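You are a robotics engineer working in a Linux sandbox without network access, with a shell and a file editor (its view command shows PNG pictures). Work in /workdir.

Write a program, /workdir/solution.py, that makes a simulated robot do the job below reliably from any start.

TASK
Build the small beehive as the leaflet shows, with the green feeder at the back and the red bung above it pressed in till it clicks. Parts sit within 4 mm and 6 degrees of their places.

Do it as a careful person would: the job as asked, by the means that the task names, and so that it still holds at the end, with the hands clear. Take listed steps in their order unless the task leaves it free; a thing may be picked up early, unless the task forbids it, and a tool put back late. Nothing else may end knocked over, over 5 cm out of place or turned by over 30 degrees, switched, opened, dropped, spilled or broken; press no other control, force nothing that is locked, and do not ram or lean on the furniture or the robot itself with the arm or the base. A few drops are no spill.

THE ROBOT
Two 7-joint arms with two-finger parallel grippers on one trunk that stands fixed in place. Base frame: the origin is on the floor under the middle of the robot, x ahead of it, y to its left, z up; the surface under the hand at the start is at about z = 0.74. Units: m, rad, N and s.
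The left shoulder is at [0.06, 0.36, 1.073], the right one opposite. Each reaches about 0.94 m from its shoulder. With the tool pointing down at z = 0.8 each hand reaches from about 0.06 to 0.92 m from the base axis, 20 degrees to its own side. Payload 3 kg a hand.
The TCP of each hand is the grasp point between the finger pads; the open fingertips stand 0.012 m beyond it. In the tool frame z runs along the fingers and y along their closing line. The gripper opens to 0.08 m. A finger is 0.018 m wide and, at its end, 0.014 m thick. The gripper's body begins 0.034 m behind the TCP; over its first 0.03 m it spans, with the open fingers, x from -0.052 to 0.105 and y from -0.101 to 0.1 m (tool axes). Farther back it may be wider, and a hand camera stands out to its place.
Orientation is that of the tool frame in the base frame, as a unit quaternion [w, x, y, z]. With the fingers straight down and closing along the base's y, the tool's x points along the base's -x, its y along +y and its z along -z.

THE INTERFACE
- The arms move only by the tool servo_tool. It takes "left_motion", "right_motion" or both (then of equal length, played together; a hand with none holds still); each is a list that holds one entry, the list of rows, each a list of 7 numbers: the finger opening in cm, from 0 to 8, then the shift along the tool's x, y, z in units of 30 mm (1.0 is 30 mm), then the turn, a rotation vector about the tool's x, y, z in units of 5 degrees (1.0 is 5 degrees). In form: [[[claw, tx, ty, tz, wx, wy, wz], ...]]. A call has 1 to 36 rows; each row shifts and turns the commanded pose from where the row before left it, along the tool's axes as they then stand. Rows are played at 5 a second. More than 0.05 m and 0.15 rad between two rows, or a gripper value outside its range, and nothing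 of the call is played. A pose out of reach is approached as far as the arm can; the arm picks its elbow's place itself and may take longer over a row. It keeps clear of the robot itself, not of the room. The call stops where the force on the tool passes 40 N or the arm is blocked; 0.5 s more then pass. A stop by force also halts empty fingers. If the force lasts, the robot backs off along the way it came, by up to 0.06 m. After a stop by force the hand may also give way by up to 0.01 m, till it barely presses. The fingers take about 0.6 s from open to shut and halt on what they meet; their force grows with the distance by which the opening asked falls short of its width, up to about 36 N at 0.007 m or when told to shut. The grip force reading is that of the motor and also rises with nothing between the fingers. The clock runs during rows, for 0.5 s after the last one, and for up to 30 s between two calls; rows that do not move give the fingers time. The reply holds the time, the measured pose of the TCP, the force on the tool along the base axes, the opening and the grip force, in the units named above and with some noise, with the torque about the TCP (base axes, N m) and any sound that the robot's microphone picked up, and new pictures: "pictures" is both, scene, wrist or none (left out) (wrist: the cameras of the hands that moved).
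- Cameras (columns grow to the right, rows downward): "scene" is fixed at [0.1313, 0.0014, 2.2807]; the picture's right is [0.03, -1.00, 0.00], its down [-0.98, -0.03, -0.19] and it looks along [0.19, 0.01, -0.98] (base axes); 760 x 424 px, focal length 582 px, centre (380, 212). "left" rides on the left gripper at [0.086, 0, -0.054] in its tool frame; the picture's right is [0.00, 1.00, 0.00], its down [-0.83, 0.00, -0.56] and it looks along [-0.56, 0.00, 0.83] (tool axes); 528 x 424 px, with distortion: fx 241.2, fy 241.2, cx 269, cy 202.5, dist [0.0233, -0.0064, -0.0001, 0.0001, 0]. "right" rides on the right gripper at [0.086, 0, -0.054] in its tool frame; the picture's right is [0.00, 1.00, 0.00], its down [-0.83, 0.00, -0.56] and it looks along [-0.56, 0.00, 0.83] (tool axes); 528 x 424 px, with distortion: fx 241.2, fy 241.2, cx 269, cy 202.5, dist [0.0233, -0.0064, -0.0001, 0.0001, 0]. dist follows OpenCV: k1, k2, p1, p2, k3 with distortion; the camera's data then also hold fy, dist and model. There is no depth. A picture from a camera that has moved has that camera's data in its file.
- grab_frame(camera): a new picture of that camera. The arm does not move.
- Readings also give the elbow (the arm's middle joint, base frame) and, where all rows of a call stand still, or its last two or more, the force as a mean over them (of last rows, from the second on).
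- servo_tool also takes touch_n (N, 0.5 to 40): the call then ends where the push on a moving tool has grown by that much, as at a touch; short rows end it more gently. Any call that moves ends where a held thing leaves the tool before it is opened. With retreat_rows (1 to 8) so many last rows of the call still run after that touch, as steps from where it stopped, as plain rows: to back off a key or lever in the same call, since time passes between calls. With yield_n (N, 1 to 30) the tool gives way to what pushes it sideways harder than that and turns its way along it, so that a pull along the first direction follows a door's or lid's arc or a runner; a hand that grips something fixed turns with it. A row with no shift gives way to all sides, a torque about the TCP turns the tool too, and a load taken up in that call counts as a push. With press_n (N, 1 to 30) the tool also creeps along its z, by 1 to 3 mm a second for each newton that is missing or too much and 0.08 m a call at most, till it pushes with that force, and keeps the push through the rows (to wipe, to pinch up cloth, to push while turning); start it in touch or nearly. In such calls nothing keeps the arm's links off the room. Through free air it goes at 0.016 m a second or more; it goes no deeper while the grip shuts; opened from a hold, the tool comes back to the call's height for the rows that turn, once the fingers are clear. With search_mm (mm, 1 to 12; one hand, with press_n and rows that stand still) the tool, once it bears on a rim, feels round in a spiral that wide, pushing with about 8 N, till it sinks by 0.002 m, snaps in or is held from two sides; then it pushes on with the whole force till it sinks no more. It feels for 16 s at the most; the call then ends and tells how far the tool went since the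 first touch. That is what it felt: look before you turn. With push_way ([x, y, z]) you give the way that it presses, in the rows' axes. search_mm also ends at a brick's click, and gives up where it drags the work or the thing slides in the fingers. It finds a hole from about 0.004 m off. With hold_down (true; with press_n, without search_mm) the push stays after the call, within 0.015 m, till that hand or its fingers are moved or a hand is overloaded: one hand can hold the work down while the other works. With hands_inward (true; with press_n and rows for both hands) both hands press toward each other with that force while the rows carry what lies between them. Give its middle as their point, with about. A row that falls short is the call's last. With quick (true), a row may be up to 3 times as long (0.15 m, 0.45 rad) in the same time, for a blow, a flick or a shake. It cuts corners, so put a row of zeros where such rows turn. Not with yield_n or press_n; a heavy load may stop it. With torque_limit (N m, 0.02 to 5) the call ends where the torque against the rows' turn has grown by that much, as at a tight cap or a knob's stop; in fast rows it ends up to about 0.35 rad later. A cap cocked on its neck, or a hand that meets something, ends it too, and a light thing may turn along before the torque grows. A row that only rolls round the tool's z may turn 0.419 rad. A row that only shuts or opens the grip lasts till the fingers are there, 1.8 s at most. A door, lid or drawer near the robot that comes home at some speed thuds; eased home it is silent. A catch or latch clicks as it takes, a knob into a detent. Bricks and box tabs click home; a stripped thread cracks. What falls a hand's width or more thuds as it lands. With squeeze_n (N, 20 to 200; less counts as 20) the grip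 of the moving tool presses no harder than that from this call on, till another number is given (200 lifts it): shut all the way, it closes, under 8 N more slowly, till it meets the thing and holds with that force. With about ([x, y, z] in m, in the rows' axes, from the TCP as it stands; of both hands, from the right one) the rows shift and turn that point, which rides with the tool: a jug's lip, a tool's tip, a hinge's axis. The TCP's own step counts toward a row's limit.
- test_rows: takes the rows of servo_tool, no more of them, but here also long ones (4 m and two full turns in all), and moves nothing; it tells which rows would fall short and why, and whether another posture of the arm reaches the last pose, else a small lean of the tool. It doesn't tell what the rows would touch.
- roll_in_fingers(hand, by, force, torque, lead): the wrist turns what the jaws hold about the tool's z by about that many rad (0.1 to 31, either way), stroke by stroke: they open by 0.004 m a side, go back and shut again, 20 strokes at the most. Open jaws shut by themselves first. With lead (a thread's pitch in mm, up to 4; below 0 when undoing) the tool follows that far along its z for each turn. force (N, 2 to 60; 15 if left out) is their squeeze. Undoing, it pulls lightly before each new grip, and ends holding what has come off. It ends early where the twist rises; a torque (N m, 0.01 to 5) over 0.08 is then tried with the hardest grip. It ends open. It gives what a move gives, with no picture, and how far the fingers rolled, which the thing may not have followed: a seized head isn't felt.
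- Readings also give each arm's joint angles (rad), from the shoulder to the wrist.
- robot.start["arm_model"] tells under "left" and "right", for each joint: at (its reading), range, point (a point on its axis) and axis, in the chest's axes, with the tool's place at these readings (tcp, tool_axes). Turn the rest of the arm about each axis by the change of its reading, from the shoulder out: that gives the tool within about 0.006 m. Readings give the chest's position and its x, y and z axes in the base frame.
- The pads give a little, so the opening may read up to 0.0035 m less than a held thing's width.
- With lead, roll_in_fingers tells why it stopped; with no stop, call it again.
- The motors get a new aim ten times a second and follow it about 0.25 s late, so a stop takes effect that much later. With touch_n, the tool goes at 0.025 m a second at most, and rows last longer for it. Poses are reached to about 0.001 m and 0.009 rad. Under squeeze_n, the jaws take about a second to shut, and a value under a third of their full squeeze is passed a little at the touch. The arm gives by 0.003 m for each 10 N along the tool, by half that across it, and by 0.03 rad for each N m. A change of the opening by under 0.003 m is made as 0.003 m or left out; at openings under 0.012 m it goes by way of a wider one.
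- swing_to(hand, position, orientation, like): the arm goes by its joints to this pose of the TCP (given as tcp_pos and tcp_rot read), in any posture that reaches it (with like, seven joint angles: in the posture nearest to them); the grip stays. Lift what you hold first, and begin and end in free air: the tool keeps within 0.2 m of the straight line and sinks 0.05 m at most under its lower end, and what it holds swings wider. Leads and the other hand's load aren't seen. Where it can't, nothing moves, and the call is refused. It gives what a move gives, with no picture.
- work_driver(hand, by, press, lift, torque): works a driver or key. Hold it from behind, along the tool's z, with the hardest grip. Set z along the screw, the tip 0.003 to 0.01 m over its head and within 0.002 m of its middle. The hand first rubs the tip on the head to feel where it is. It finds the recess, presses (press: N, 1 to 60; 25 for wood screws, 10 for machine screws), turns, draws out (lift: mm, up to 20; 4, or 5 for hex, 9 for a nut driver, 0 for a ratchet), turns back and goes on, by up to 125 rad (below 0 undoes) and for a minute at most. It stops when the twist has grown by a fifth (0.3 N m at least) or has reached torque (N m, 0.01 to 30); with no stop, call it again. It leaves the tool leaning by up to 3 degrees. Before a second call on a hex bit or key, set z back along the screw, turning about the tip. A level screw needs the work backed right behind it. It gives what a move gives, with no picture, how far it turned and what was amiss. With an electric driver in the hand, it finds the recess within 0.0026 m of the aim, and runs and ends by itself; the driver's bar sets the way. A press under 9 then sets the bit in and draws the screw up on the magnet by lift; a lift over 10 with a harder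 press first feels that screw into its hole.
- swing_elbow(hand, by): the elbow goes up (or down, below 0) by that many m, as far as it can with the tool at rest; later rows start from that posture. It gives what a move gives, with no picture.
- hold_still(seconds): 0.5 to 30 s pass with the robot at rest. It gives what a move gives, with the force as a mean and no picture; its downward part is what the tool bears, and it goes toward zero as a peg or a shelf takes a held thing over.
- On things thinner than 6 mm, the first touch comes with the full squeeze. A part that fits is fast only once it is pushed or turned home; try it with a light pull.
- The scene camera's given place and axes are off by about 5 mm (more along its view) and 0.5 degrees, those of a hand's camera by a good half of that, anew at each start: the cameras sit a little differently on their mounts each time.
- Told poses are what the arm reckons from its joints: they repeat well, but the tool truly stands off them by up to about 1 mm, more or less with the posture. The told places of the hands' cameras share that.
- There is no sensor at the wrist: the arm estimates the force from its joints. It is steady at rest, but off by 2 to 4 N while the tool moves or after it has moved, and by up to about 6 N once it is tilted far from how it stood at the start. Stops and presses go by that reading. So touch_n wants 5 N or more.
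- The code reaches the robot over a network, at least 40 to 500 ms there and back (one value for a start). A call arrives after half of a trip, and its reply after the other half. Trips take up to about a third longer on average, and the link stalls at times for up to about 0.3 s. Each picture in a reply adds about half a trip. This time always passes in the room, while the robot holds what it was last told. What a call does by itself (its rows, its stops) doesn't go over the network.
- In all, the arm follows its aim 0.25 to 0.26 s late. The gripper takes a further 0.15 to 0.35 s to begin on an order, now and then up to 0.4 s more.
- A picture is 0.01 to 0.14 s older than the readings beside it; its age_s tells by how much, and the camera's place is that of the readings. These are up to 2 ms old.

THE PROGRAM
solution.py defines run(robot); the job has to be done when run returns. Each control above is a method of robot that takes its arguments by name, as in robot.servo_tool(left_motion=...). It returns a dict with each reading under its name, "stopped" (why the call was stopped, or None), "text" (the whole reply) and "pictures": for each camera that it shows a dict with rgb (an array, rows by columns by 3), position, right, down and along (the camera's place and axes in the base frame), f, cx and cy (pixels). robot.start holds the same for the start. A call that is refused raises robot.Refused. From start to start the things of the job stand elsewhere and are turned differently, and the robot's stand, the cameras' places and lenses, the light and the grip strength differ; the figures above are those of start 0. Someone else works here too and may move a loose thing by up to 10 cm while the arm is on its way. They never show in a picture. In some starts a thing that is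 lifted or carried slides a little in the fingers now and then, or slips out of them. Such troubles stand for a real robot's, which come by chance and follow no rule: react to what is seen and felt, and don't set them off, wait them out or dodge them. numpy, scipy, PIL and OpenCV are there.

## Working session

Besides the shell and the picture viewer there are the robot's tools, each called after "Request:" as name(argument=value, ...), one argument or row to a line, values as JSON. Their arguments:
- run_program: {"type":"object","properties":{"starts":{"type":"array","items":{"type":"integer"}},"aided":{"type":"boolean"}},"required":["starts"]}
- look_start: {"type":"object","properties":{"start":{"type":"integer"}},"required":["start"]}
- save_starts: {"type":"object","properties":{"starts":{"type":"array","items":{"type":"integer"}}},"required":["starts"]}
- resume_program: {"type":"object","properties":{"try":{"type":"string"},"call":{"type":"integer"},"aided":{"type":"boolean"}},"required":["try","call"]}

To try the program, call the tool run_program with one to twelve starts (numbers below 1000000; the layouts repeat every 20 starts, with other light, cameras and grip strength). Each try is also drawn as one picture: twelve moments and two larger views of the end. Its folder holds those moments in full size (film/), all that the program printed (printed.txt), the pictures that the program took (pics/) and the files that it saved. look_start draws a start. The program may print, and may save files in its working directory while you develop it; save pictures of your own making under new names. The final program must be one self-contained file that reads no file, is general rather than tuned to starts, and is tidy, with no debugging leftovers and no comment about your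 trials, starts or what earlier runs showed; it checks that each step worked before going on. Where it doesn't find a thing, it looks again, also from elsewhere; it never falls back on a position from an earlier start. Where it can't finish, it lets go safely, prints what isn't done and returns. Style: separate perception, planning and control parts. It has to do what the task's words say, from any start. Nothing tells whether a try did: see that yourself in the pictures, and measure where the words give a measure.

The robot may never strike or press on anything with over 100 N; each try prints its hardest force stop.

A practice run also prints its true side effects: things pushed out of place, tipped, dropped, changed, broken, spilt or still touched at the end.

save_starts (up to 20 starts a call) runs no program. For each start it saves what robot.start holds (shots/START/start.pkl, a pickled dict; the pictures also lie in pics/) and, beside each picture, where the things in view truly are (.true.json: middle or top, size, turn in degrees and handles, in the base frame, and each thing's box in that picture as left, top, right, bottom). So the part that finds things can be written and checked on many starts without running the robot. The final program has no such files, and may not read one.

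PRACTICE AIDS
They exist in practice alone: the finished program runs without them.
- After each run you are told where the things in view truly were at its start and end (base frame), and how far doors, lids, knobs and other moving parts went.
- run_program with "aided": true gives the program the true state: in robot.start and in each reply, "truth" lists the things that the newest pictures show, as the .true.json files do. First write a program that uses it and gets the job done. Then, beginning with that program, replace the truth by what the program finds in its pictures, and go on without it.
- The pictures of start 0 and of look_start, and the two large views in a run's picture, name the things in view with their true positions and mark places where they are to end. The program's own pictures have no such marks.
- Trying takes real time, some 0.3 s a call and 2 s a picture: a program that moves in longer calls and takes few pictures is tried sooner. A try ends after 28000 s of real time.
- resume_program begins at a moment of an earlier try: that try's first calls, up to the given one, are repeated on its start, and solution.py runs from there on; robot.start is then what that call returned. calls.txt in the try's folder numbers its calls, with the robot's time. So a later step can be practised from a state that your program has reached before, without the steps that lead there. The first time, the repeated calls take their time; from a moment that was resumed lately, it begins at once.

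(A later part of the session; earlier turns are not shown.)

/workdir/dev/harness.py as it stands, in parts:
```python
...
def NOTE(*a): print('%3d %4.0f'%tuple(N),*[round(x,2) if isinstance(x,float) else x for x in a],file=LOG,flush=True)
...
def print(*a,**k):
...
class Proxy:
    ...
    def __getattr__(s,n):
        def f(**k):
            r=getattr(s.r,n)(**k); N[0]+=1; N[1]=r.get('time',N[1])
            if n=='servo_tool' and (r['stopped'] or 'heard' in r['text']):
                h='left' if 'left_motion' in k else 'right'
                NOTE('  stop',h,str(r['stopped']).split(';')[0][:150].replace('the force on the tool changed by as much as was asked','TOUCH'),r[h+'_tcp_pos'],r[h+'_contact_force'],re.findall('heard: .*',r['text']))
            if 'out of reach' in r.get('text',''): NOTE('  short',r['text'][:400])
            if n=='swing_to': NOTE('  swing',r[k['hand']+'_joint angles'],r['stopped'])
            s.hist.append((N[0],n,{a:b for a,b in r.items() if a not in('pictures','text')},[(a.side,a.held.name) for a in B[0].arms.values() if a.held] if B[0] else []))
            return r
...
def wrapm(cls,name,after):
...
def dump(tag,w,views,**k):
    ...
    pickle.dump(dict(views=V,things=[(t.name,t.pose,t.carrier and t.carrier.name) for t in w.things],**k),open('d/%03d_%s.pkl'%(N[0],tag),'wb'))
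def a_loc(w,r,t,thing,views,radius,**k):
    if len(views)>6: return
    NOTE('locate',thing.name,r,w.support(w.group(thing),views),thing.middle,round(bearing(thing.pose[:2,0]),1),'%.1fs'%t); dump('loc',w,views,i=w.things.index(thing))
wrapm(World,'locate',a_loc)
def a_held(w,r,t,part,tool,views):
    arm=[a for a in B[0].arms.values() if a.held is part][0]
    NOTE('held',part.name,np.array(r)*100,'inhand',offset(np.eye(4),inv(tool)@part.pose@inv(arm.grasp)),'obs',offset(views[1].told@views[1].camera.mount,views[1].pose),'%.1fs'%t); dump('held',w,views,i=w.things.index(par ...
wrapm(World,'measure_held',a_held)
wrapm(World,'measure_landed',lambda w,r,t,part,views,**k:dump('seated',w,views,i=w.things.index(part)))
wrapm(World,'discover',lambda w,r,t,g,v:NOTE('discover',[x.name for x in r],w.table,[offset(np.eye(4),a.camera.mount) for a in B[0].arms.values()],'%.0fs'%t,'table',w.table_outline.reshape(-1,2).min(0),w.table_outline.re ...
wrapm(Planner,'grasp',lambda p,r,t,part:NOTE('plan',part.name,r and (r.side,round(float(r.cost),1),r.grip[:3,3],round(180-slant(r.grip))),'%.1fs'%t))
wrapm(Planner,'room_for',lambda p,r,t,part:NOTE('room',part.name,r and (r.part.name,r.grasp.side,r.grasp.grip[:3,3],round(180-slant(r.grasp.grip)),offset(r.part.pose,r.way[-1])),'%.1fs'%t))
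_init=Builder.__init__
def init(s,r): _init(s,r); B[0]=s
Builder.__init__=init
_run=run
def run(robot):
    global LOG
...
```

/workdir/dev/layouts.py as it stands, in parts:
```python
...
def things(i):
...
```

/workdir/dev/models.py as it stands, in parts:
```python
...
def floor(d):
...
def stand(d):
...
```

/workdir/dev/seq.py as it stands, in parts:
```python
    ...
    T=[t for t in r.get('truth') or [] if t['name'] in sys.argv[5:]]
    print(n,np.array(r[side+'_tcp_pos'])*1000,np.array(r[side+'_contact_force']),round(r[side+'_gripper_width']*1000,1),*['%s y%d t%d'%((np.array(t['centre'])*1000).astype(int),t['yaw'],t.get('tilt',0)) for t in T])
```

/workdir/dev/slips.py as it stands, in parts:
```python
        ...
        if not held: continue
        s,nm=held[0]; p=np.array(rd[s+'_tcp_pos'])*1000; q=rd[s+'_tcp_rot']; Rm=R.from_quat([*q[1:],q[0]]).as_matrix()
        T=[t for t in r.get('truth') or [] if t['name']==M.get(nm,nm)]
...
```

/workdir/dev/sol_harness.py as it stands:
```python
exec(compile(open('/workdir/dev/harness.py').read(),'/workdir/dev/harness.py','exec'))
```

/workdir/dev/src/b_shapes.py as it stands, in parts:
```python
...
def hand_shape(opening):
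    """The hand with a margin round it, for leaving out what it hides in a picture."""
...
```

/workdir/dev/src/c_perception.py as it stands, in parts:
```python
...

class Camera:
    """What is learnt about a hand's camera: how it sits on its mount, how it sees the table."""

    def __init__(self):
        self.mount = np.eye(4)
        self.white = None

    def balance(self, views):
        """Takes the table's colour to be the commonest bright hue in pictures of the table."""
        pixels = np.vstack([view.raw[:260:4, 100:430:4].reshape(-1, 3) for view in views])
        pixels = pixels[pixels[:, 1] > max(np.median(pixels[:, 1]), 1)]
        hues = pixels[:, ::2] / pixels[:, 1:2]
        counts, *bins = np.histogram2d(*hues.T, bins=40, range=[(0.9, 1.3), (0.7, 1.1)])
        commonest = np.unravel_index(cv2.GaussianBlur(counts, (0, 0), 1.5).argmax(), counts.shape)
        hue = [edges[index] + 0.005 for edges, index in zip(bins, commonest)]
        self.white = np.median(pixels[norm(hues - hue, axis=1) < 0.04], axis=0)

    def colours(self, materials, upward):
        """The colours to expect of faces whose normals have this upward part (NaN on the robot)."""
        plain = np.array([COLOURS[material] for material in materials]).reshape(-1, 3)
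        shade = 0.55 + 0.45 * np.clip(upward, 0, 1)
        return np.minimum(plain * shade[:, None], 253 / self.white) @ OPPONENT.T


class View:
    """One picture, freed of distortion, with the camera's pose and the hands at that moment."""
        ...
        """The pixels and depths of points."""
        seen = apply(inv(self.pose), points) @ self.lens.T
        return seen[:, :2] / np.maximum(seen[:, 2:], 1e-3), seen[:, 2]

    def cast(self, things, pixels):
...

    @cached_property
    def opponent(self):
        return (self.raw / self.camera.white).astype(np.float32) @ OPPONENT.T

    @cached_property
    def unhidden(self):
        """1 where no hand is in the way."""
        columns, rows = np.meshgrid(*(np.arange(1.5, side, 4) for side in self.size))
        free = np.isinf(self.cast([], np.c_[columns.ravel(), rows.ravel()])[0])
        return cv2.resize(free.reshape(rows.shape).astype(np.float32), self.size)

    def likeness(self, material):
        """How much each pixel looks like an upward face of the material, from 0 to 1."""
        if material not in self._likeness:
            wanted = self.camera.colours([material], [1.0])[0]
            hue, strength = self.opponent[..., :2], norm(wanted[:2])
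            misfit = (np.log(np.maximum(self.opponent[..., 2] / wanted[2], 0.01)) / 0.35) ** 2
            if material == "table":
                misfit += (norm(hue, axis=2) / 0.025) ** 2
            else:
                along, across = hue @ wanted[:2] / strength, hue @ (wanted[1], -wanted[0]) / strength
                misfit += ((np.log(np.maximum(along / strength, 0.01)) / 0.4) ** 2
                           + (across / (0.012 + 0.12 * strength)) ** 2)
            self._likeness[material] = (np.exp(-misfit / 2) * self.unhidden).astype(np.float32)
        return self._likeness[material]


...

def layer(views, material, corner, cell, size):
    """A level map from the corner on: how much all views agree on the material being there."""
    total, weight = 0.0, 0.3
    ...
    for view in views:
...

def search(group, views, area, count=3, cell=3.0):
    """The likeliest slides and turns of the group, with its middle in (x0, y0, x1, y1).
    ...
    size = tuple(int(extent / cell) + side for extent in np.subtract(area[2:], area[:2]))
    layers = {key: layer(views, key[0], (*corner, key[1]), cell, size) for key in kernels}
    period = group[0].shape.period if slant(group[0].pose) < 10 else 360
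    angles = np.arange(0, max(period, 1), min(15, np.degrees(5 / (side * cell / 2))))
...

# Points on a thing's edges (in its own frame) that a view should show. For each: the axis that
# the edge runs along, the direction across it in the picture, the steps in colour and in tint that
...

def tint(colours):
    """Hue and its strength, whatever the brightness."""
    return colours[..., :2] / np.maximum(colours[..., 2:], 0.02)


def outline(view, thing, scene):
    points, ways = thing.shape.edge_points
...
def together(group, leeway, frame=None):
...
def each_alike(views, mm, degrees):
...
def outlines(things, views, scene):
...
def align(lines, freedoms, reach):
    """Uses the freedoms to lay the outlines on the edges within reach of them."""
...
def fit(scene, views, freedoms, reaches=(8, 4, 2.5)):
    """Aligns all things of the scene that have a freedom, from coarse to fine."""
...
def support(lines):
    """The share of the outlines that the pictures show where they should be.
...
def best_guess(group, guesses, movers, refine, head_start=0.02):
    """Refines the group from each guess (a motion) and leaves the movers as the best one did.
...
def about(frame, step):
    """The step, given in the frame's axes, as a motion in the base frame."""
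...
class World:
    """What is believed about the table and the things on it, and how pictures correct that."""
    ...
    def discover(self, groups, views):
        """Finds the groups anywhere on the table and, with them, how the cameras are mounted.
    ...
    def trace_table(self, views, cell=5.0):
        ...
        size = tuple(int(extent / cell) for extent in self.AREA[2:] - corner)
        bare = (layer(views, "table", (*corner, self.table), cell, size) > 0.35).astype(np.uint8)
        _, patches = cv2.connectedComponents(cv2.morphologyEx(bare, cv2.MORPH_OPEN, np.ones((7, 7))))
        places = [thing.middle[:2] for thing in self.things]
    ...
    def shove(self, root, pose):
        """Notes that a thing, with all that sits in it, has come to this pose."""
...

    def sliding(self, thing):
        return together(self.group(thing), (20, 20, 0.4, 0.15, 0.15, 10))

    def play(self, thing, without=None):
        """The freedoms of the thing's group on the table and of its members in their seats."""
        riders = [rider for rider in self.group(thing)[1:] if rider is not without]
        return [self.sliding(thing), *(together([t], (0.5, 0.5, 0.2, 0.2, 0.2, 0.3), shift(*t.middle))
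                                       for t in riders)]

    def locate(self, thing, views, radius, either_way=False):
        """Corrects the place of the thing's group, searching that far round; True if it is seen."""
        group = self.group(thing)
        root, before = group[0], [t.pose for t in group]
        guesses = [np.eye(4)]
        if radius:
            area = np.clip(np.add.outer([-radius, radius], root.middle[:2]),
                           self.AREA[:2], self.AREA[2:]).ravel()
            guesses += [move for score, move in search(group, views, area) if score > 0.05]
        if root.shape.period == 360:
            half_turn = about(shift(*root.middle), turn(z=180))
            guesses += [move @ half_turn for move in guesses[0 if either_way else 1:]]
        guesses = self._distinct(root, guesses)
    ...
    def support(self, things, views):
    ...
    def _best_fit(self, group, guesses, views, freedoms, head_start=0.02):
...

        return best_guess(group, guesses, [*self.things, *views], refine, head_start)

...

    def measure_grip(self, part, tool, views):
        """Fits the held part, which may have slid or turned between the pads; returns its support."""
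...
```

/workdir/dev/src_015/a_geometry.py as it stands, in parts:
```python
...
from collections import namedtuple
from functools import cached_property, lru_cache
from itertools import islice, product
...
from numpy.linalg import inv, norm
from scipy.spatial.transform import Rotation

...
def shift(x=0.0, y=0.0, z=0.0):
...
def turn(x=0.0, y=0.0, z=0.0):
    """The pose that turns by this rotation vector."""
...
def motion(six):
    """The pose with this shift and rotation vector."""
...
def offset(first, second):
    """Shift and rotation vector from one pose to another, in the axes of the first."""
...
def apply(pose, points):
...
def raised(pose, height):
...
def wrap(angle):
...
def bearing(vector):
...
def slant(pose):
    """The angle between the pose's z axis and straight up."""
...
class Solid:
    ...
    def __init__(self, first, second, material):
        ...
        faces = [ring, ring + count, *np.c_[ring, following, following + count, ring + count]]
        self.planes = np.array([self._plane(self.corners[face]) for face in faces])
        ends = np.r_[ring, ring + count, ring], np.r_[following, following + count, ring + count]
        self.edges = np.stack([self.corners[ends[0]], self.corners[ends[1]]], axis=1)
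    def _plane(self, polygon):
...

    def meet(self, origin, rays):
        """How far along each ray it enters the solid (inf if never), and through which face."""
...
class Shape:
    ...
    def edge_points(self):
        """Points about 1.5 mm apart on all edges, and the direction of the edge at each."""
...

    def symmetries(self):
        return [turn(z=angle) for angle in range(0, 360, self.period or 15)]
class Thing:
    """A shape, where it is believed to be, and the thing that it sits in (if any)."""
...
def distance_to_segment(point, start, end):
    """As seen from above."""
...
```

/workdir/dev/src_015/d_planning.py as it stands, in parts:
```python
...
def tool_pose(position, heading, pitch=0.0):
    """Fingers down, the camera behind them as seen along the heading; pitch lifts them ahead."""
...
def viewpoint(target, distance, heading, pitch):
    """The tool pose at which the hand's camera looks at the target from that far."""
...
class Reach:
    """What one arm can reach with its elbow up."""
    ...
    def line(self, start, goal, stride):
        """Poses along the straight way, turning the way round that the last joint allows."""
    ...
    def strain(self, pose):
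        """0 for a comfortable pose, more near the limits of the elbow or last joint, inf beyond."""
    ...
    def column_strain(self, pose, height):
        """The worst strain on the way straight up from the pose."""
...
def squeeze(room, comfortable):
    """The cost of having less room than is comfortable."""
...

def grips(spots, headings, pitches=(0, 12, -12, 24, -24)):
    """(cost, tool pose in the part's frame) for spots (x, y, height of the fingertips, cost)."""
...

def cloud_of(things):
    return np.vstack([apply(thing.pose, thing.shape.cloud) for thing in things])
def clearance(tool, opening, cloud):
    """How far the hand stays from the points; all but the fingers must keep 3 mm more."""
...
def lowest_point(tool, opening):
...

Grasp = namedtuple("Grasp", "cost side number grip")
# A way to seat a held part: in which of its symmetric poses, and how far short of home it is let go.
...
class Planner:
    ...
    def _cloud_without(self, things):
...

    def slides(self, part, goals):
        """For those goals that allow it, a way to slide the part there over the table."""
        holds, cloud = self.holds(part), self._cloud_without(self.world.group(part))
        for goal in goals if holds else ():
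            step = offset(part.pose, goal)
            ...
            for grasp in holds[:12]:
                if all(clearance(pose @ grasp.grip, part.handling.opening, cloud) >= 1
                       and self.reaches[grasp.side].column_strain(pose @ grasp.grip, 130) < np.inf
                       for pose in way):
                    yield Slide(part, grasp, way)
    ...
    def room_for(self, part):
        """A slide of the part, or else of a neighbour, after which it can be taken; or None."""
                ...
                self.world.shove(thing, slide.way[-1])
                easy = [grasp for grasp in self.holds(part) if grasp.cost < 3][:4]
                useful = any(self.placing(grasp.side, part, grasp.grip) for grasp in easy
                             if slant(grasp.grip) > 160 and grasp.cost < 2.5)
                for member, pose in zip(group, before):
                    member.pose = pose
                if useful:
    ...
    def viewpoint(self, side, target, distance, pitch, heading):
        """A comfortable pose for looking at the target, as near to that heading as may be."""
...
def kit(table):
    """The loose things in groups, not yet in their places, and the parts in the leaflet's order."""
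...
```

```bash
cd /workdir; python - <<'E'
p='dev/src/a_geometry.py'; s=open(p).read()
s=s.replace('''        self.planes = np.array([self._plane(self.corners[face]) for face in faces])
''','''        self.faces = [self.corners[face] for face in faces]
        self.planes = np.array([self._plane(face) for face in self.faces])
''')
s=s.replace('''    def meet(self, origin, rays):''','''    def contains(self, points):
        return np.all(points @ self.planes[:, :3].T < self.planes[:, 3], axis=1)

    def meet(self, origin, rays):''')
a=s.index('    @cached_property\n    def cloud'); b=s.index('    def symmetries')
s=s[:a]+'''    @cached_property
    def skin(self):
        """Points strewn evenly over the outer faces, with their normals and materials."""
        chance, share = np.random.default_rng(0), min(6, self.radius / 10) ** 2
        found = []
        for solid in self.solids:
            for face, plane in zip(solid.faces, solid.planes):
                for second, third in zip(face[1:], face[2:]):
                    area = norm(np.cross(second - face[0], third - face[0])) / 2
                    mixes = chance.dirichlet((1, 1, 1), int(area / share + chance.random()))
                    found += [(point, plane[:3], solid.material)
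                              for point in mixes @ [face[0], second, third]]
        points, normals, materials = map(np.array, zip(*found))
        covered = np.any([solid.contains(points + normals / 100) for solid in self.solids], axis=0)
        order = chance.permutation(np.flatnonzero(~covered))
        return points[order], normals[order], materials[order]

    @cached_property
    def cloud(self):
        """Points on the edges and faces, for keeping the hand clear of them."""
        points, normals, _ = self.skin
        return np.vstack([self.edge_points[0][::2], points[normals[:, 2] > -0.5]])

'''+s[b:]
open(p,'w').write(s)

p='dev/src/c_perception.py'; s=open(p).read()
# layer takes images
a=s.index('def layer('); b=s.index('def search(')
s=s[:a]+'''def layer(views, images, corner, cell, size):
    """A level map from the corner on: the mean of what the views' images hold for each place."""
    total, weight = 0.0, 0.3
    grid = shift(*corner) @ np.diag([cell, cell, 1.0, 1.0])
    for view, image in zip(views, images):
        to_picture = view.lens @ (inv(view.pose) @ grid)[:3, [0, 1, 3]]
        ahead = np.add.outer(np.arange(size[1]) * to_picture[2, 1],
                             np.arange(size[0]) * to_picture[2, 0]) + to_picture[2, 2] > 0
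        value, unhidden = (
            ahead * cv2.warpPerspective(each, to_picture, size,
                                        flags=cv2.INTER_LINEAR | cv2.WARP_INVERSE_MAP)
            for each in (image, view.unhidden))
        total, weight = total + value, weight + unhidden
    return (total / weight).astype(np.float32)


'''+s[b:]
s=s.replace('''    layers = {key: layer(views, key[0], (*corner, key[1]), cell, size) for key in kernels}
''','''    layers = {(material, level): layer(views, [view.likeness(material) for view in views],
                                       (*corner, level), cell, size) for material, level in kernels}
''')
s=s.replace('''        bare = (layer(views, "table", (*corner, self.table), cell, size) > 0.35).astype(np.uint8)
''','''        images = [view.likeness("table") for view in views]
        bare = (layer(views, images, (*corner, self.table), cell, size) > 0.35).astype(np.uint8)
''')
# tint up, tumbled search
s=s.replace('''def tint(colours):
    """Hue and its strength, whatever the brightness."""
    return colours[..., :2] / np.maximum(colours[..., 2:], 0.02)


''','')
s=s.replace('''class Camera:''','''def tint(colours):
    """Hue and its strength, whatever the brightness."""
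    return colours[..., :2] / np.maximum(colours[..., 2:], 0.02)


class Camera:''')
s=s.replace('''# Points on a thing's edges (in its own frame)''','''class Unexplained:
    """Where views show a shape's colours though the scene has no such colours there."""

    STEP = 2

    def __init__(self, shape, views, scene):
        self.shape, self.views = shape, views
        self.points, self.normals, materials = (each[:300] for each in shape.skin)
        self.materials, self.kinds = np.unique(materials, return_inverse=True)
        self.depths, self.gains = zip(*(self._weigh(view, scene) for view in views))

    def _weigh(self, view, scene):
        """The scene's depth, and how much better each material explains a pixel than the scene."""
        seen = tint(view.opponent[::self.STEP, ::self.STEP])
        pixels = self.STEP * np.indices(seen.shape[:2])[::-1].reshape(2, -1).T
        depth, expected, _ = (each.reshape(seen.shape[:2]) for each in view.cast(scene, pixels))
        misfits = {}
        for material in {*expected.ravel(), *self.materials}:
            wanted = tint(view.camera.colours([material], [0.7]))[0]
            misfits[material] = np.minimum(norm(seen - wanted, axis=2) / (0.1 + norm(wanted) / 4), 2)
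        as_it_is = sum(np.where(expected == name, misfit, 0) for name, misfit in misfits.items())
        gains = np.nan_to_num([as_it_is - misfits[material] for material in self.materials])
        gains[:, [0, -1]] = gains[:, :, [0, -1]] = 0
        return depth, gains.astype(np.float32)

    def spots(self, area, table, count=2, cell=6.0):
        """Places above the area (x0, y0, x1, y1) where all views agree on the boldest colour."""
        boldness = norm(tint(self.views[0].camera.colours(self.materials, [0.7])), axis=1)
        boldest = np.argmax(boldness * np.bincount(self.kinds))
        images = [cv2.resize(np.maximum(gains[boldest], -0.5), view.size)
                  for view, gains in zip(self.views, self.gains)]
        size = tuple(int(extent / cell) + 1 for extent in np.subtract(area[2:], area[:2]))
        heights = table + np.arange(cell, 210, cell)
        votes = np.array([layer(self.views, images, (*area[:2], z), cell, size) for z in heights])
        votes = gaussian_filter(np.maximum(votes, 0) ** 3, self.shape.radius / cell / 3)
        places = np.array([*area[:2], heights[0]]) + cell * np.indices(votes.shape)[::-1].T
        votes = votes.T
        for _ in range(count):
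            spot = places[np.unravel_index(votes.argmax(), votes.shape)]
            votes[norm(places - spot, axis=3) < self.shape.radius] = 0
            yield spot

    def explained(self, turns, middles):
        """How much the shape would explain at each of these turns and places of its middle."""
        total, points = 0.0, self.points - self.shape.middle
        for view, depths, gains in zip(self.views, self.depths, self.gains):
            to_eye = np.einsum("pij,pi->pj", turns, view.pose[:3, 3] - middles)
            to_picture = view.lens @ view.pose[:3, :3].T @ turns
            seen = (points - to_eye[:, None]) @ to_picture.transpose(0, 2, 1)
            depth = np.maximum(seen[..., 2], 20)
            column, row = (np.clip(seen[..., axis] / depth / self.STEP + 0.5, 0, side - 1).astype(int)
                           for axis, side in enumerate(depths.shape[::-1]))
            facing = np.maximum(to_eye @ self.normals.T - np.sum(points * self.normals, axis=1), 0)
            total += np.sum(gains[self.kinds, row, column] * facing / depth
                            * (depth < depths[row, column] + 4), axis=1)
        return total

    def poses(self, spot, table, count=10):
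        """Poses near the spot, turned any way, in which the shape explains most; the best first."""
        chance, radius = np.random.default_rng(0), self.shape.radius
        corners = self.shape.corners - self.shape.middle

        def best_of(turns, middles, rivals):
            middles[:, 2] = np.maximum(middles[:, 2], table - (turns[:, 2] @ corners.T).min(axis=1))
            scores = self.explained(turns, middles).reshape(-1, rivals)
            best = scores.argmax(axis=1) + rivals * np.arange(len(scores))
            return turns[best], middles[best], scores.max(axis=1)

        turns = Rotation.from_quat(chance.normal(size=(300 * count, 4))).as_matrix()
        turns, middles, _ = best_of(turns, spot + chance.normal(0, radius / 5, (len(turns), 3)), 300)
        for spread in np.geomspace(0.3, 0.02, 40):
            steps = chance.normal(0, spread, (count, 40, 6))
            steps[:, 0] = 0
            steps = steps.reshape(-1, 6)
            turns, middles, scores = best_of(
                Rotation.from_rotvec(steps[:, 3:]).as_matrix() @ np.repeat(turns, 40, axis=0),
                np.repeat(middles, 40, axis=0) + steps[:, :3] * radius / 2, 40)
        poses = np.array([shift(*middle) for middle in middles])
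        poses[:, :3, :3] = turns
        return [pose @ shift(*-self.shape.middle) for pose in poses[np.argsort(-scores)]]


# Points on a thing's edges (in its own frame)''')
a=s.index('    def sliding(self, thing):'); b=s.index('    def locate(')
s=s[:a]+'''    def sliding(self, thing):
        """The freedom of the thing's group to slide and turn on the table."""
        group = self.group(thing)
        spin = 10 if group[0].shape.period or slant(group[0].pose) > 10 else 0.01
        return together(group, (20, 20, 0.4, 0.15, 0.15, spin), shift(*group[0].middle))

    def play(self, thing):
        """The freedoms of the thing's group on the table and of its members in their seats."""
        return [self.sliding(thing),
                *(together([rider], (0.5, 0.5, 0.2, 0.2, 0.2, 0.3), shift(*rider.middle))
                  for rider in self.group(thing)[1:])]

    def levelled(self, pose):
        """The pose standing flat on the table."""
        return shift(*pose[:2, 3], self.table) @ turn(z=bearing(pose[:2, 0]))

    def _area(self, thing, radius):
        return np.clip(np.add.outer([-radius, radius], thing.middle[:2]),
                       self.AREA[:2], self.AREA[2:]).ravel()

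'''+s[b:]
s=s.replace('''            area = np.clip(np.add.outer([-radius, radius], root.middle[:2]),
                           self.AREA[:2], self.AREA[2:]).ravel()
            guesses += [move for score, move in search(group, views, area) if score > 0.05]
''','''            found = search(group, views, self._area(root, radius))
            guesses += [move for score, move in found if score > 0.05]
''')
s=s.replace('''        if root.shape.period == 360:
            half_turn''','''        if root.shape.period == 360 and slant(root.pose) < 10:
            half_turn''')
s=s.replace("        return best_guess(group, guesses, [*self.things, *views], refine, head_start)","        return best_guess(group, guesses, self.things, refine, head_start)")
a=s.index('    def measure_grip')
s=s[:a]+'''    def measure_hive(self, floor, views):
        """Fits the hive afresh to close views, each but the first of which may be a little off.

        Returns its support; if that is poor, the hive is left as it was.
        """
        group = self.group(floor)
        before = [thing.pose for thing in group]
        self.shove(floor, self.levelled(floor.pose))
        for part in group[1:]:
            part.pose = part.home if part.seated else part.pose
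        fit(self.things, views, [*self.play(floor), *(each_alike([v], 1.2, 0.2) for v in views[1:])],
            reaches=(5, 2.5, 2.5))
        shown = self.support(group, views)
        if shown < self.FOUND:
            for thing, pose in zip(group, before):
                thing.pose = pose
        return shown

    def has_moved(self, thing, view):
        """Whether a view from afar shows the thing's group well off its believed place."""
        group = self.group(thing)
        before = [member.pose for member in group]
        moved = not self.locate(thing, [view], None) or norm(offset(before[0], group[0].pose)) > 5
        for member, pose in zip(group, before):
            member.pose = pose
        return moved

    def measure_grip(self, part, tool, views):
        """Fits the held part, which may have slid or turned in the fingers; returns its support."""
        def refine():
            freedom = together([part], leeway, tool)
            for reach in (4, 2.5):
                align(lines, [freedom], reach)
            return support(lines)

        guesses = [shift(z=-slide) for slide in (0, 3, 5, 7, 9)]
        leeway = (0.5, 0.3, 0.5, 0.3, 0.3, 0.01)
        if part.shape.period:
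            slips = [*product((3, -3, 6, -6), (0, 5), [0]), *product((0, 3, -3), [0], (4, -4, 9, -9))]
            guesses += [about(tool, shift(x, 0, z) @ turn(y=angle)) for x, z, angle in slips]
            leeway = (LEE, 0.3, LEE, 1.0, LEE, 0.5)
        lines = outlines([part], views, self.things)
        return best_guess([part], guesses, [part], refine, head_start=HEAD)

    def measure_landed(self, part, views, seats, others=()):
        """Fits a part that should lie in or hang above one of the seats, or else at other poses.

        Returns its support.
        """
        hang_ups = [(0, 0, 0), (6, 0, 0), (13, 0, 0), (20, 0, 0), (5, 0, 5), (5, 0, -5), (4, 3, 0),
                    (4, -3, 0), (10, 0, 9), (10, 0, -9)]
        poses = [seat @ about(shift(*part.shape.middle), motion((0, 0, z, x, y, 0)))
                 for seat, (z, x, y) in product(seats, hang_ups)]
        return self._best_fit([part], [pose @ inv(part.pose) for pose in [*poses, *others]], views,
                              lambda: [together([part], [2] * 6, shift(*part.middle))], 0.1)

    def locate_fallen(self, part, views, radius, seats):
        """Finds a part that may be in one of the seats or lie any way round; True if it is seen."""
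        before, others = part.pose, []
        clues = Unexplained(part.shape, views, [thing for thing in self.things if thing is not part])
        for spot in clues.spots(self._area(part, radius), self.table):
            poses = clues.poses(spot, self.table)
            others += poses[:5] + [poses[0] @ about(shift(*part.shape.middle), turn(*rotation))
                                   for rotation in part.shape.look_alikes]
        shown = self.measure_landed(part, views, seats, others)
        if shown < self.FOUND:
            part.pose = before
        elif norm(offset(part.pose, self.levelled(part.pose))) < 4:
            part.pose = self.levelled(part.pose)
        return shown >= self.FOUND
LEE,HEAD=1.0,0.08
'''
s=s.replace("for rotation in part.shape.look_alikes]","for rotation in ((90, 0, 0), (-90, 0, 0), *180 * np.eye(3))]")
open(p,'w').write(s)
p='dev/src/a_geometry.py'; s=open(p).read()
s=s.replace("from scipy.spatial","from scipy.ndimage import gaussian_filter\nfrom scipy.spatial")
open(p,'w').write(s)

p='dev/src/d_planning.py'; s=open(p).read()
a=s.index('def grips('); b=s.index('def cloud_of')
s=s[:a]+'''class Grip:
    """A tool pose in a part's frame, with the fingers' reading on the part and opening round it."""

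    def __init__(self, cost, pose, width, opening):
        self.cost, self.pose, self.width, self.opening = cost, pose, width, opening


def top_grips(width, opening, spots, headings, pitches=(0, 12, -12, 24, -24)):
    """Grips from above at spots (x, y, height of the fingertips, cost)."""
    def pose(x, y, tips, heading, pitch):
        angle = np.radians(pitch)
        return tool_pose((x, y, tips + 12 * np.cos(angle) + 9 * abs(np.sin(angle))), heading, pitch)

    return [Grip(cost, pose(x, y, tips, heading, pitch), width, opening)
            for (x, y, tips, cost), heading, pitch in product(spots, headings, pitches)]


def pinches(width, points, frames):
    """Grips from all round at the points, closing along the y axis of one of the frames."""
    return [Grip(back / 8, shift(*point) @ frame @ turn(y=angle) @ turn(z=flip) @ shift(z=-back),
                 width, width + 14) for point, frame, angle, flip, back
            in product(points, frames, range(0, 360, 15), (0, 180), (0, 3.5, 6.5))]


# How a part is handled: its grips when upright and when it has fallen over, how far above its seat
# it can first touch the hive and where the fit gets snug, how far it may slide home once let go,
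# and whether it hides the hive from the hand's camera.
Handling = namedtuple("Handling", "grips pinches entry snug fall hides",
                      defaults=((), 0, 0, 0, False))

ALONG_X, ALONG_Y, ALL_ROUND = (0, 180), (90, -90), range(0, 360, 15)
ACROSS_X, ACROSS_Y, ACROSS_Z = [turn(z=90)], [np.eye(4)], [turn(x=90)]
ACROSS_ANY = [turn(z=angle) for angle in range(0, 180, 15)]

ENTRANCE = Handling(
    top_grips(13.2, 26, [(x, 0, 2.5, abs(x) / 30) for x in (0, 13, -13, 26, -26, 38, -38, 57, -57)],
              ALONG_X, (0, 12, -12, 24, -24, -36, -45)),
    pinches(13.2, [(x, 0, 7.7) for x in (30, -30, 52, -52)], ACROSS_Y)
    + pinches(14.6, [(x, 0, 7.7) for x in (30, -30, 52, -52)], ACROSS_Z), entry=27, snug=27)
BODY = Handling(
    top_grips(13.5, 34, [(s * 64.5, 0, z, (z - 83) / 20) for s in SIDES for z in (83, 90)], ALONG_Y)
    + top_grips(13.5, 34, [(0, s * 94, z, (z - 70) / 20) for s in SIDES for z in (83, 90)], ALONG_X),
    entry=11, snug=11, hides=True)
FRAME = Handling(
    top_grips(14, 20, [(x, 0, 73, abs(x) / 30) for x in (0, 25, -25)]
              + [(x, 0, 81, 3) for x in (0, 40, -40)], ALONG_X),
    pinches(9.5, [(s * 63.5, 0, 81) for s in SIDES], ACROSS_Z)
    + pinches(13, [(-46, 0, 40), (46, 0, 40), (-46, 0, 6), (46, 0, 6), (0, 0, 6), (-56, 0, 80),
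                   (56, 0, 80)], ACROSS_Y), entry=96, snug=24, fall=20)
BOARD = Handling(top_grips(13.5, 32, [(0, 0, 7.5, 0)], ALONG_Y), entry=8, snug=8, hides=True)
CAGE = Handling(top_grips(22.5, 40, [(0, 0, 43, 0)], ALL_ROUND),
                pinches(12.5, [(0, 0, 22)], ACROSS_ANY), entry=41, snug=41)
BUNG = Handling(top_grips(26.5, 42, [(0, 0, 8.5, 0)], ALL_ROUND),
                pinches(26.5, [(0, 0, 16)], ACROSS_ANY), entry=6, snug=6)
ROOF = Handling(top_grips(15.8, 34, [(0, 0, 69, 0)], ALONG_Y), entry=15, snug=15, hides=True)
STAND = Handling(top_grips(13.5, 32, [(s * 64.5, y, 72, abs(y) / 40)
                                      for s in SIDES for y in (0, 87, -87)], ALONG_Y))


class Part(Thing):
    """A thing that can be handled. If it belongs in the hive, it has a seat in a receiver."""

    def __init__(self, name, shape, pose, handling, receiver=None, seat=None, carrier=None):
        super().__init__(name, shape, pose, carrier)
        self.handling, self.receiver, self.seat = handling, receiver, seat
        self.seated = False
        self.failed_grips = []
        self.rests = []

    @property
    def home(self):
        return self.receiver.pose @ self.seat

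    def is_over_home(self, aside, proud):
        """Whether it is turned as at home, with its top and every corner off by less than that."""
        top = np.r_[self.shape.middle[:2], self.shape.high[2]]
        period = self.shape.period
        twist = wrap(offset(self.home, self.pose)[5] * 360 / period) * period / 360 if period else 0
        return (norm((apply(self.pose, top) - apply(self.home, top))[:2]) < aside
                and np.max(self.heights - apply(self.home, self.shape.corners)[:, 2]) < proud
                and abs(twist) < 5 and slant(self.pose) < 20)


'''+s[b:]
a=s.index('Grasp = namedtuple'); b=s.index('    def slides(')
s=s[:a]+'''def lean_cost(tool):
    """The cost of not pointing the fingers straight down."""
    lean = 180 - slant(tool)
    return lean / 40 if lean < 50 else np.inf


Grasp = namedtuple("Grasp", "cost side grip")
# A way to seat a held part: in which of its symmetric poses, and how far short of home to let go.
Placing = namedtuple("Placing", "cost symmetry short")
# Where a held part is offered to the other hand, and how that takes it.
Handover = namedtuple("Handover", "cost pose grasp")
Slide = namedtuple("Slide", "part grasp way")


def cheapest(options):
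    return min((option for option in options if option.cost < np.inf),
               key=lambda option: option.cost, default=None)


class Planner:
    """Chooses arms, grips and ways from what the world model holds."""

    HANDOVER_OPENING = 18

    def __init__(self, reaches, world):
        self.reaches, self.world = reaches, world

    def _cloud_near(self, place, without):
        cloud = cloud_of([thing for thing in self.world.things if thing not in without])
        return cloud[norm(cloud[:, :2] - place[:2], axis=1) < 400]

    def holds(self, part, grips):
        """All ways to take hold of the part where it is by these grips, the easiest first."""
        own, others, found = cloud_of([part]), self._cloud_near(part.middle, [part]), []
        for grip in grips:
            tool = part.pose @ grip.pose
            cost = grip.cost + lean_cost(tool)
            if (cost == np.inf or lowest_point(tool, grip.opening) < self.world.table + 1
                    or clearance(tool, grip.opening, own) < 0.5):
                continue
            cost += squeeze(clearance(tool, grip.opening, others) - 1, 9)
            for side, reach in self.reaches.items():
                total = (cost + reach.column_strain(tool, 130)
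                         + 2 * part.failed_grips.count((side, grip)))
                if total < np.inf:
                    found.append(Grasp(total, side, grip))
        return sorted(found, key=lambda grasp: grasp.cost)

    def placing(self, side, part, grip):
        """The best way to seat the part, held by that grip; None if there is none."""
        handling, found = part.handling, []
        if lean_cost(part.home @ grip.pose) == np.inf:
            return None
        cloud = self._cloud_near(part.home[:3, 3], [part])
        for symmetry in part.shape.symmetries():
            tool = part.home @ symmetry @ grip.pose
            cost = lean_cost(tool) + self.reaches[side].column_strain(tool, handling.entry + 40)
            for short in range(handling.fall + 1 if cost < np.inf else 0):
                room = clearance(raised(tool, short), grip.opening, cloud) - 1
                if room >= 0:
                    found.append(Placing(cost + squeeze(room, 9), symmetry, short))
                    break
        return cheapest(found)

    def grasp(self, part):
        """The best arm and grip for both taking the part and seating it; None if there is none."""
        def options(grips):
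            for grasp in self.holds(part, grips):
                if then := (self.placing(grasp.side, part, grasp.grip) or slant(part.pose) > 20
                            and self.handover(grasp.side, part, grasp.grip)):
                    yield grasp._replace(cost=grasp.cost + then.cost)

        return (cheapest(islice(options(part.handling.grips), 10)) or slant(part.pose) > 20
                and cheapest(islice(options(part.handling.pinches), 6)) or None)

    def handover(self, side, part, grip):
        """How the other hand can take over the part, upright, from that grip; None if it can't."""
        def hand(held):
            return apply(held.pose, hand_shape(round(held.width + self.HANDOVER_OPENING)).cloud)

        def options():
            for taking in sorted(part.handling.grips, key=lambda g: g.cost + lean_cost(g.pose)):
                if not -0.3 < grip.pose[:3, 2] @ taking.pose[:3, 2] < 0.8:
                    continue
                room = min(clearance(taking.pose, taking.width + self.HANDOVER_OPENING, giver),
                           clearance(grip.pose, grip.opening, hand(taking))) - 2
                if room >= 0 and (placing := self.placing(other, part, taking)):
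                    cost, pose = self._meeting({side: grip, other: taking})
                    yield Handover(2 + cost + taking.cost + placing.cost + squeeze(room, 6), pose,
                                   Grasp(0, other, taking))

        giver, other = hand(grip), "left" if side == "right" else "right"
        return cheapest(islice(options(), 8))

    def _meeting(self, grips):
        """(strain, pose of a part) at which the two hands, holding it so, point down and inward."""
        left, right = (grips[side].pose[:3] for side in ("left", "right"))
        leftward, up = right[:, 2] - left[:, 2], -right[:, 2] - left[:, 2]
        axes = np.array([np.cross(leftward, up), leftward, up])
        level = np.eye(4)
        level[:3, :3] = axes / norm(axes, axis=1, keepdims=True)
        centred = level @ shift(*-(left[:, 3] + right[:, 3]) / 2)
        poses = [shift(x, 0, self.world.table + 300) @ turn(z=heading) @ centred
                 for x, heading in product((480, 420, 540), (0, 20, -20, 40, -40))]
        strains = [sum(self.reaches[side].strain(pose @ grip.pose @ shift(z=-back)) / 2
                       for side, grip in grips.items() for back in (0, 110)) for pose in poses]
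        return min(strains), poses[np.argmin(strains)]

    def pressing(self, part):
        """The arm and tool pose that lay the closed fingertips on the part's top, at home."""
        top = apply(part.home, np.array([0, 0, part.shape.high[2]]))
        tools = [tool_pose(top, heading, pitch) @ shift(z=-12)
                 for heading, pitch in product(ALL_ROUND, (0, 8, -8))]
        return min(product(self.reaches, tools), key=lambda choice: (
            5 * lean_cost(choice[1]) + self.reaches[choice[0]].column_strain(choice[1], 130)))

'''+s[b:]
s=s.replace('''        holds, cloud = self.holds(part), self._cloud_without(self.world.group(part))
''','''        holds = self.holds(part, part.handling.grips)
        cloud = self._cloud_near(part.middle, self.world.group(part))
''')
s=s.replace('''                if all(clearance(pose @ grasp.grip, part.handling.opening, cloud) >= 1
                       and self.reaches[grasp.side].column_strain(pose @ grasp.grip, 130) < np.inf
                       for pose in way):''','''                if all(clearance(tool, grasp.grip.opening, cloud) >= 1
                       and self.reaches[grasp.side].column_strain(tool, 130) < np.inf
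                       for tool in way @ grasp.grip.pose):''')
s=s.replace('''                easy = [grasp for grasp in self.holds(part) if grasp.cost < 3][:4]
                useful = any(self.placing(grasp.side, part, grasp.grip) for grasp in easy
                             if slant(grasp.grip) > 160 and grasp.cost < 2.5)
''','''                useful = any(self.placing(grasp.side, part, grasp.grip)
                             for grasp in self.holds(part, part.handling.grips)[:4]
                             if slant(grasp.grip.pose) > 160 and grasp.cost < 2.5)
''')
open(p,'w').write(s)
E
cat > dev/src/e_control.py <<'E'


# ==========================================================================================
# Control
# ==========================================================================================

class Trouble(Exception):
    """A step did not work; the message says what was seen or felt."""


class Arm:
    """One arm. It keeps track of the pose it was last told, since rows start from there."""

    ROWS_PER_CALL = 36

    def __init__(self, robot, side):
        self.robot, self.side = robot, side
        self.reading = robot.start
        self.reach = Reach(side, robot.start)
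        self.camera = Camera()
        self.aim, self.opening = self.pose, 80.0
        self.clicked = False
        self.held, self.grip = None, None

    @property
    def pose(self):
        w, x, y, z = self.reading[self.side + "_tcp_rot"]
        pose = shift(*1000 * np.array(self.reading[self.side + "_tcp_pos"]))
        pose[:3, :3] = Rotation.from_quat([x, y, z, w]).as_matrix()
        return pose

    @property
    def width(self):
        return 1000 * self.reading[self.side + "_gripper_width"]

    @property
    def force_down(self):
        return self.reading[self.side + "_contact_force"][2]

    @property
    def hand(self):
        return Thing("hand", hand_shape(round(self.width)), self.pose)

    @property
    def middle(self):
        """The middle of the hand's casing."""
        return apply(self.pose, np.array([0, 0, -70]))

    def hold(self, part, grip):
        """Notes that the hand holds the part, as it is now believed to lie, by such a grip."""
        self.held = part
        self.grip = Grip(grip.cost, inv(part.pose) @ self.pose, grip.width, grip.opening)

    def move(self, goal, stride=40.0, **options):
        """Goes to the goal in a straight line; returns why it was stopped, or None."""
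        poses = [self.aim, *self.reach.line(self.aim, goal, stride)]
        stop = self._play(poses + [poses[-1]], **options)
        drift = offset(self.aim, self.pose)
        self.aim = self.aim @ motion(drift * (1.0 if norm(drift[:3]) > 1.8 else 0.4))
        return stop

    def feel(self, goal, force=9):
        """Goes slowly toward the goal; returns True if it touched something on the way."""
        return bool(self.move(goal, stride=5, touch_n=force))

    def press_till_click(self, limit=34):
        """Presses down in small steps; returns True at a click, False at the limit of force."""
        self.clicked, rest = False, self.force_down
        for _ in range(20):
            stop = self._play([self.aim, *[raised(self.aim, -2.0)] * 3])
            if stop or self.clicked or self.force_down - rest > limit:
                break
        return self.clicked

    def set_fingers(self, opening):
        """Opens or closes the fingers and waits till they are at rest."""
        self.opening = opening
        self._play([self.aim] * 2)
        for _ in range(3):
            width = self.width
            self._play([self.aim] * 2)
            if abs(self.width - width) < 1:
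                break

    @property
    def wound_up(self):
        """Whether the shoulder's two turning joints have drifted toward their limits."""
        joints = self.reading[self.side + "_joint angles"]
        return max(abs(joints[0]), abs(joints[2])) > 1.7

    def unwind(self):
        """Swings to the same pose with the elbow up; this needs free air all round."""
        swing = np.radians(bearing(self.pose[:3, 3] - self.reach.shoulder))
        with suppress(self.robot.Refused):
            self.reading = self.robot.swing_to(
                hand=self.side, position=self.reading[self.side + "_tcp_pos"],
                orientation=self.reading[self.side + "_tcp_rot"],
                like=[swing, -0.4, 0, 2.5, 0, 1, swing])
            self.aim = self.pose

    def _play(self, poses, **options):
        units = np.repeat([30.0, 5.0], 3)
        for first in range(0, len(poses) - 1, self.ROWS_PER_CALL):
            batch = poses[first:first + self.ROWS_PER_CALL + 1]
            rows = [[self.opening / 10, *(offset(a, b) / units).tolist()]
                    for a, b in zip(batch, batch[1:])]
            try:
                self.reading = self.robot.servo_tool(
                    **{self.side + "_motion": [rows]}, pictures="none", **options)
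            except self.robot.Refused as refusal:
                raise Trouble(f"a move of the {self.side} arm was refused ({refusal})") from None
            self.clicked |= bool(re.search("heard: .*(snap|click)", self.reading["text"]))
            fell_short = "out of reach" in self.reading["text"]
            self.aim = self.pose if self.reading["stopped"] or fell_short else batch[-1]
            self._follow_held()
            if fell_short:
                raise Trouble(f"the {self.side} arm could not reach its goal")
            if self.reading["stopped"]:
                return self.reading["stopped"]
        return None

    def _follow_held(self):
        if part := self.held:
            part.pose = self.pose @ inv(self.grip.pose)
            if self.width < self.grip.width - 5:
                self.held = None
                raise Trouble(f"the {part.name} slipped out of the fingers")
E
sed -i 's/^from functools/from contextlib import suppress\nfrom functools/' dev/src/a_geometry.py
cat > dev/src/f_job.py <<'E'


# ==========================================================================================
# The job
# ==========================================================================================

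class Builder:
    """Looks the table over and builds the hive, checking each part before the next."""

    # Targets (x, y toward the arm's own side), distance, heading and pitch of the first looks.
    SURVEY = (((480, 450), 400, 0, -25), ((560, 380), 400, 70, -25), ((780, 280), 420, 0, -5),
              ((500, 200), 380, -90, -15), ((560, 30), 380, -140, -15), ((420, 150), 340, -45, -30))
    ATTEMPTS = 8

    def __init__(self, robot):
        self.robot, self.world = robot, World()
        self.arms = {side: Arm(robot, side) for side in ("left", "right")}
        self.planner = Planner({side: arm.reach for side, arm in self.arms.items()}, self.world)
        self.groups, self.parts = kit(self.world.table)
        self.floor, self.stand = self.groups[0][0], self.groups[2][0]
        self.stand_shift = np.zeros(3)

    def build(self):
        self.survey()
        for part in self.parts:
            self.persist(part, self.install)
        self.persist(self.stand, self.put_back)

    def persist(self, part, step):
        """Tries the step till it works; after any trouble, frees the hands and looks afresh."""
        for attempt in range(self.ATTEMPTS):
            try:
                if attempt:
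                    self.free_hands()
                    self.find(part)
                return step(part)
            except Trouble as trouble:
                print(f"Trouble: {trouble}.")
        raise Trouble(f"gave up on the {part.name}")

    # ---- Getting about ----

    def other(self, arm):
        return next(other for other in self.arms.values() if other is not arm)

    def go(self, arm, goal):
        """Takes the hand to the goal, once the other arm is out of its way."""
        other = self.other(arm)
        if min(distance_to_segment(other.middle, arm.middle, goal[:3, 3]),
               distance_to_segment(goal[:3, 3], other.reach.shoulder, other.middle)) < 195:
            if not other.held:
                self.park(other)
        self.travel(arm, goal)

    def travel(self, arm, goal):
        """Takes the hand up, across above everything, and down to the goal."""
        carried = [each.held for each in self.arms.values()]
        tops = [thing.heights.max() for thing in self.world.things if thing not in carried]
        safe = max(tops, default=self.world.table + 270) + 20

        def above(pose):
            lowest = lowest_point(pose, arm.opening) - 10
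            if arm.held:
                corners = apply(pose @ inv(arm.grip.pose), arm.held.shape.corners)
                lowest = min(lowest, corners[:, 2].min())
            return raised(pose, max(0.0, safe - lowest))

        stop = (above(arm.aim)[2, 3] > arm.aim[2, 3] + 5 and arm.move(above(arm.aim), stride=10)
                or arm.move(above(goal))
                or above(goal)[2, 3] > goal[2, 3] and arm.feel(goal))
        if stop:
            raise Trouble(f"the {arm.side} hand met something on its way")

    def park(self, arm):
        parking = tool_pose((350, 580 * arm.reach.sign, self.world.table + 340), 0)
        if norm(arm.pose[:3, 3] - parking[:3, 3]) > 20:
            self.travel(arm, parking)
        if arm.wound_up and not arm.held:
            arm.unwind()

    # ---- Looking ----

    def snap(self, arm):
        picture = self.robot.grab_frame(camera=arm.side)["pictures"][arm.side]
        return View(picture, arm.camera, [arm.hand, self.other(arm).hand])

    def side_view(self, arm):
        """A picture of the hive from that arm's side."""
        target = apply(self.floor.pose, np.array([0, 0, 120]))
        pose = self.planner.viewpoint(arm.side, target, 400, 12, -70 * arm.reach.sign)
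        if norm(pose[:3, 3] - arm.pose[:3, 3]) > 25:
            self.travel(arm, pose)
        return self.snap(arm)

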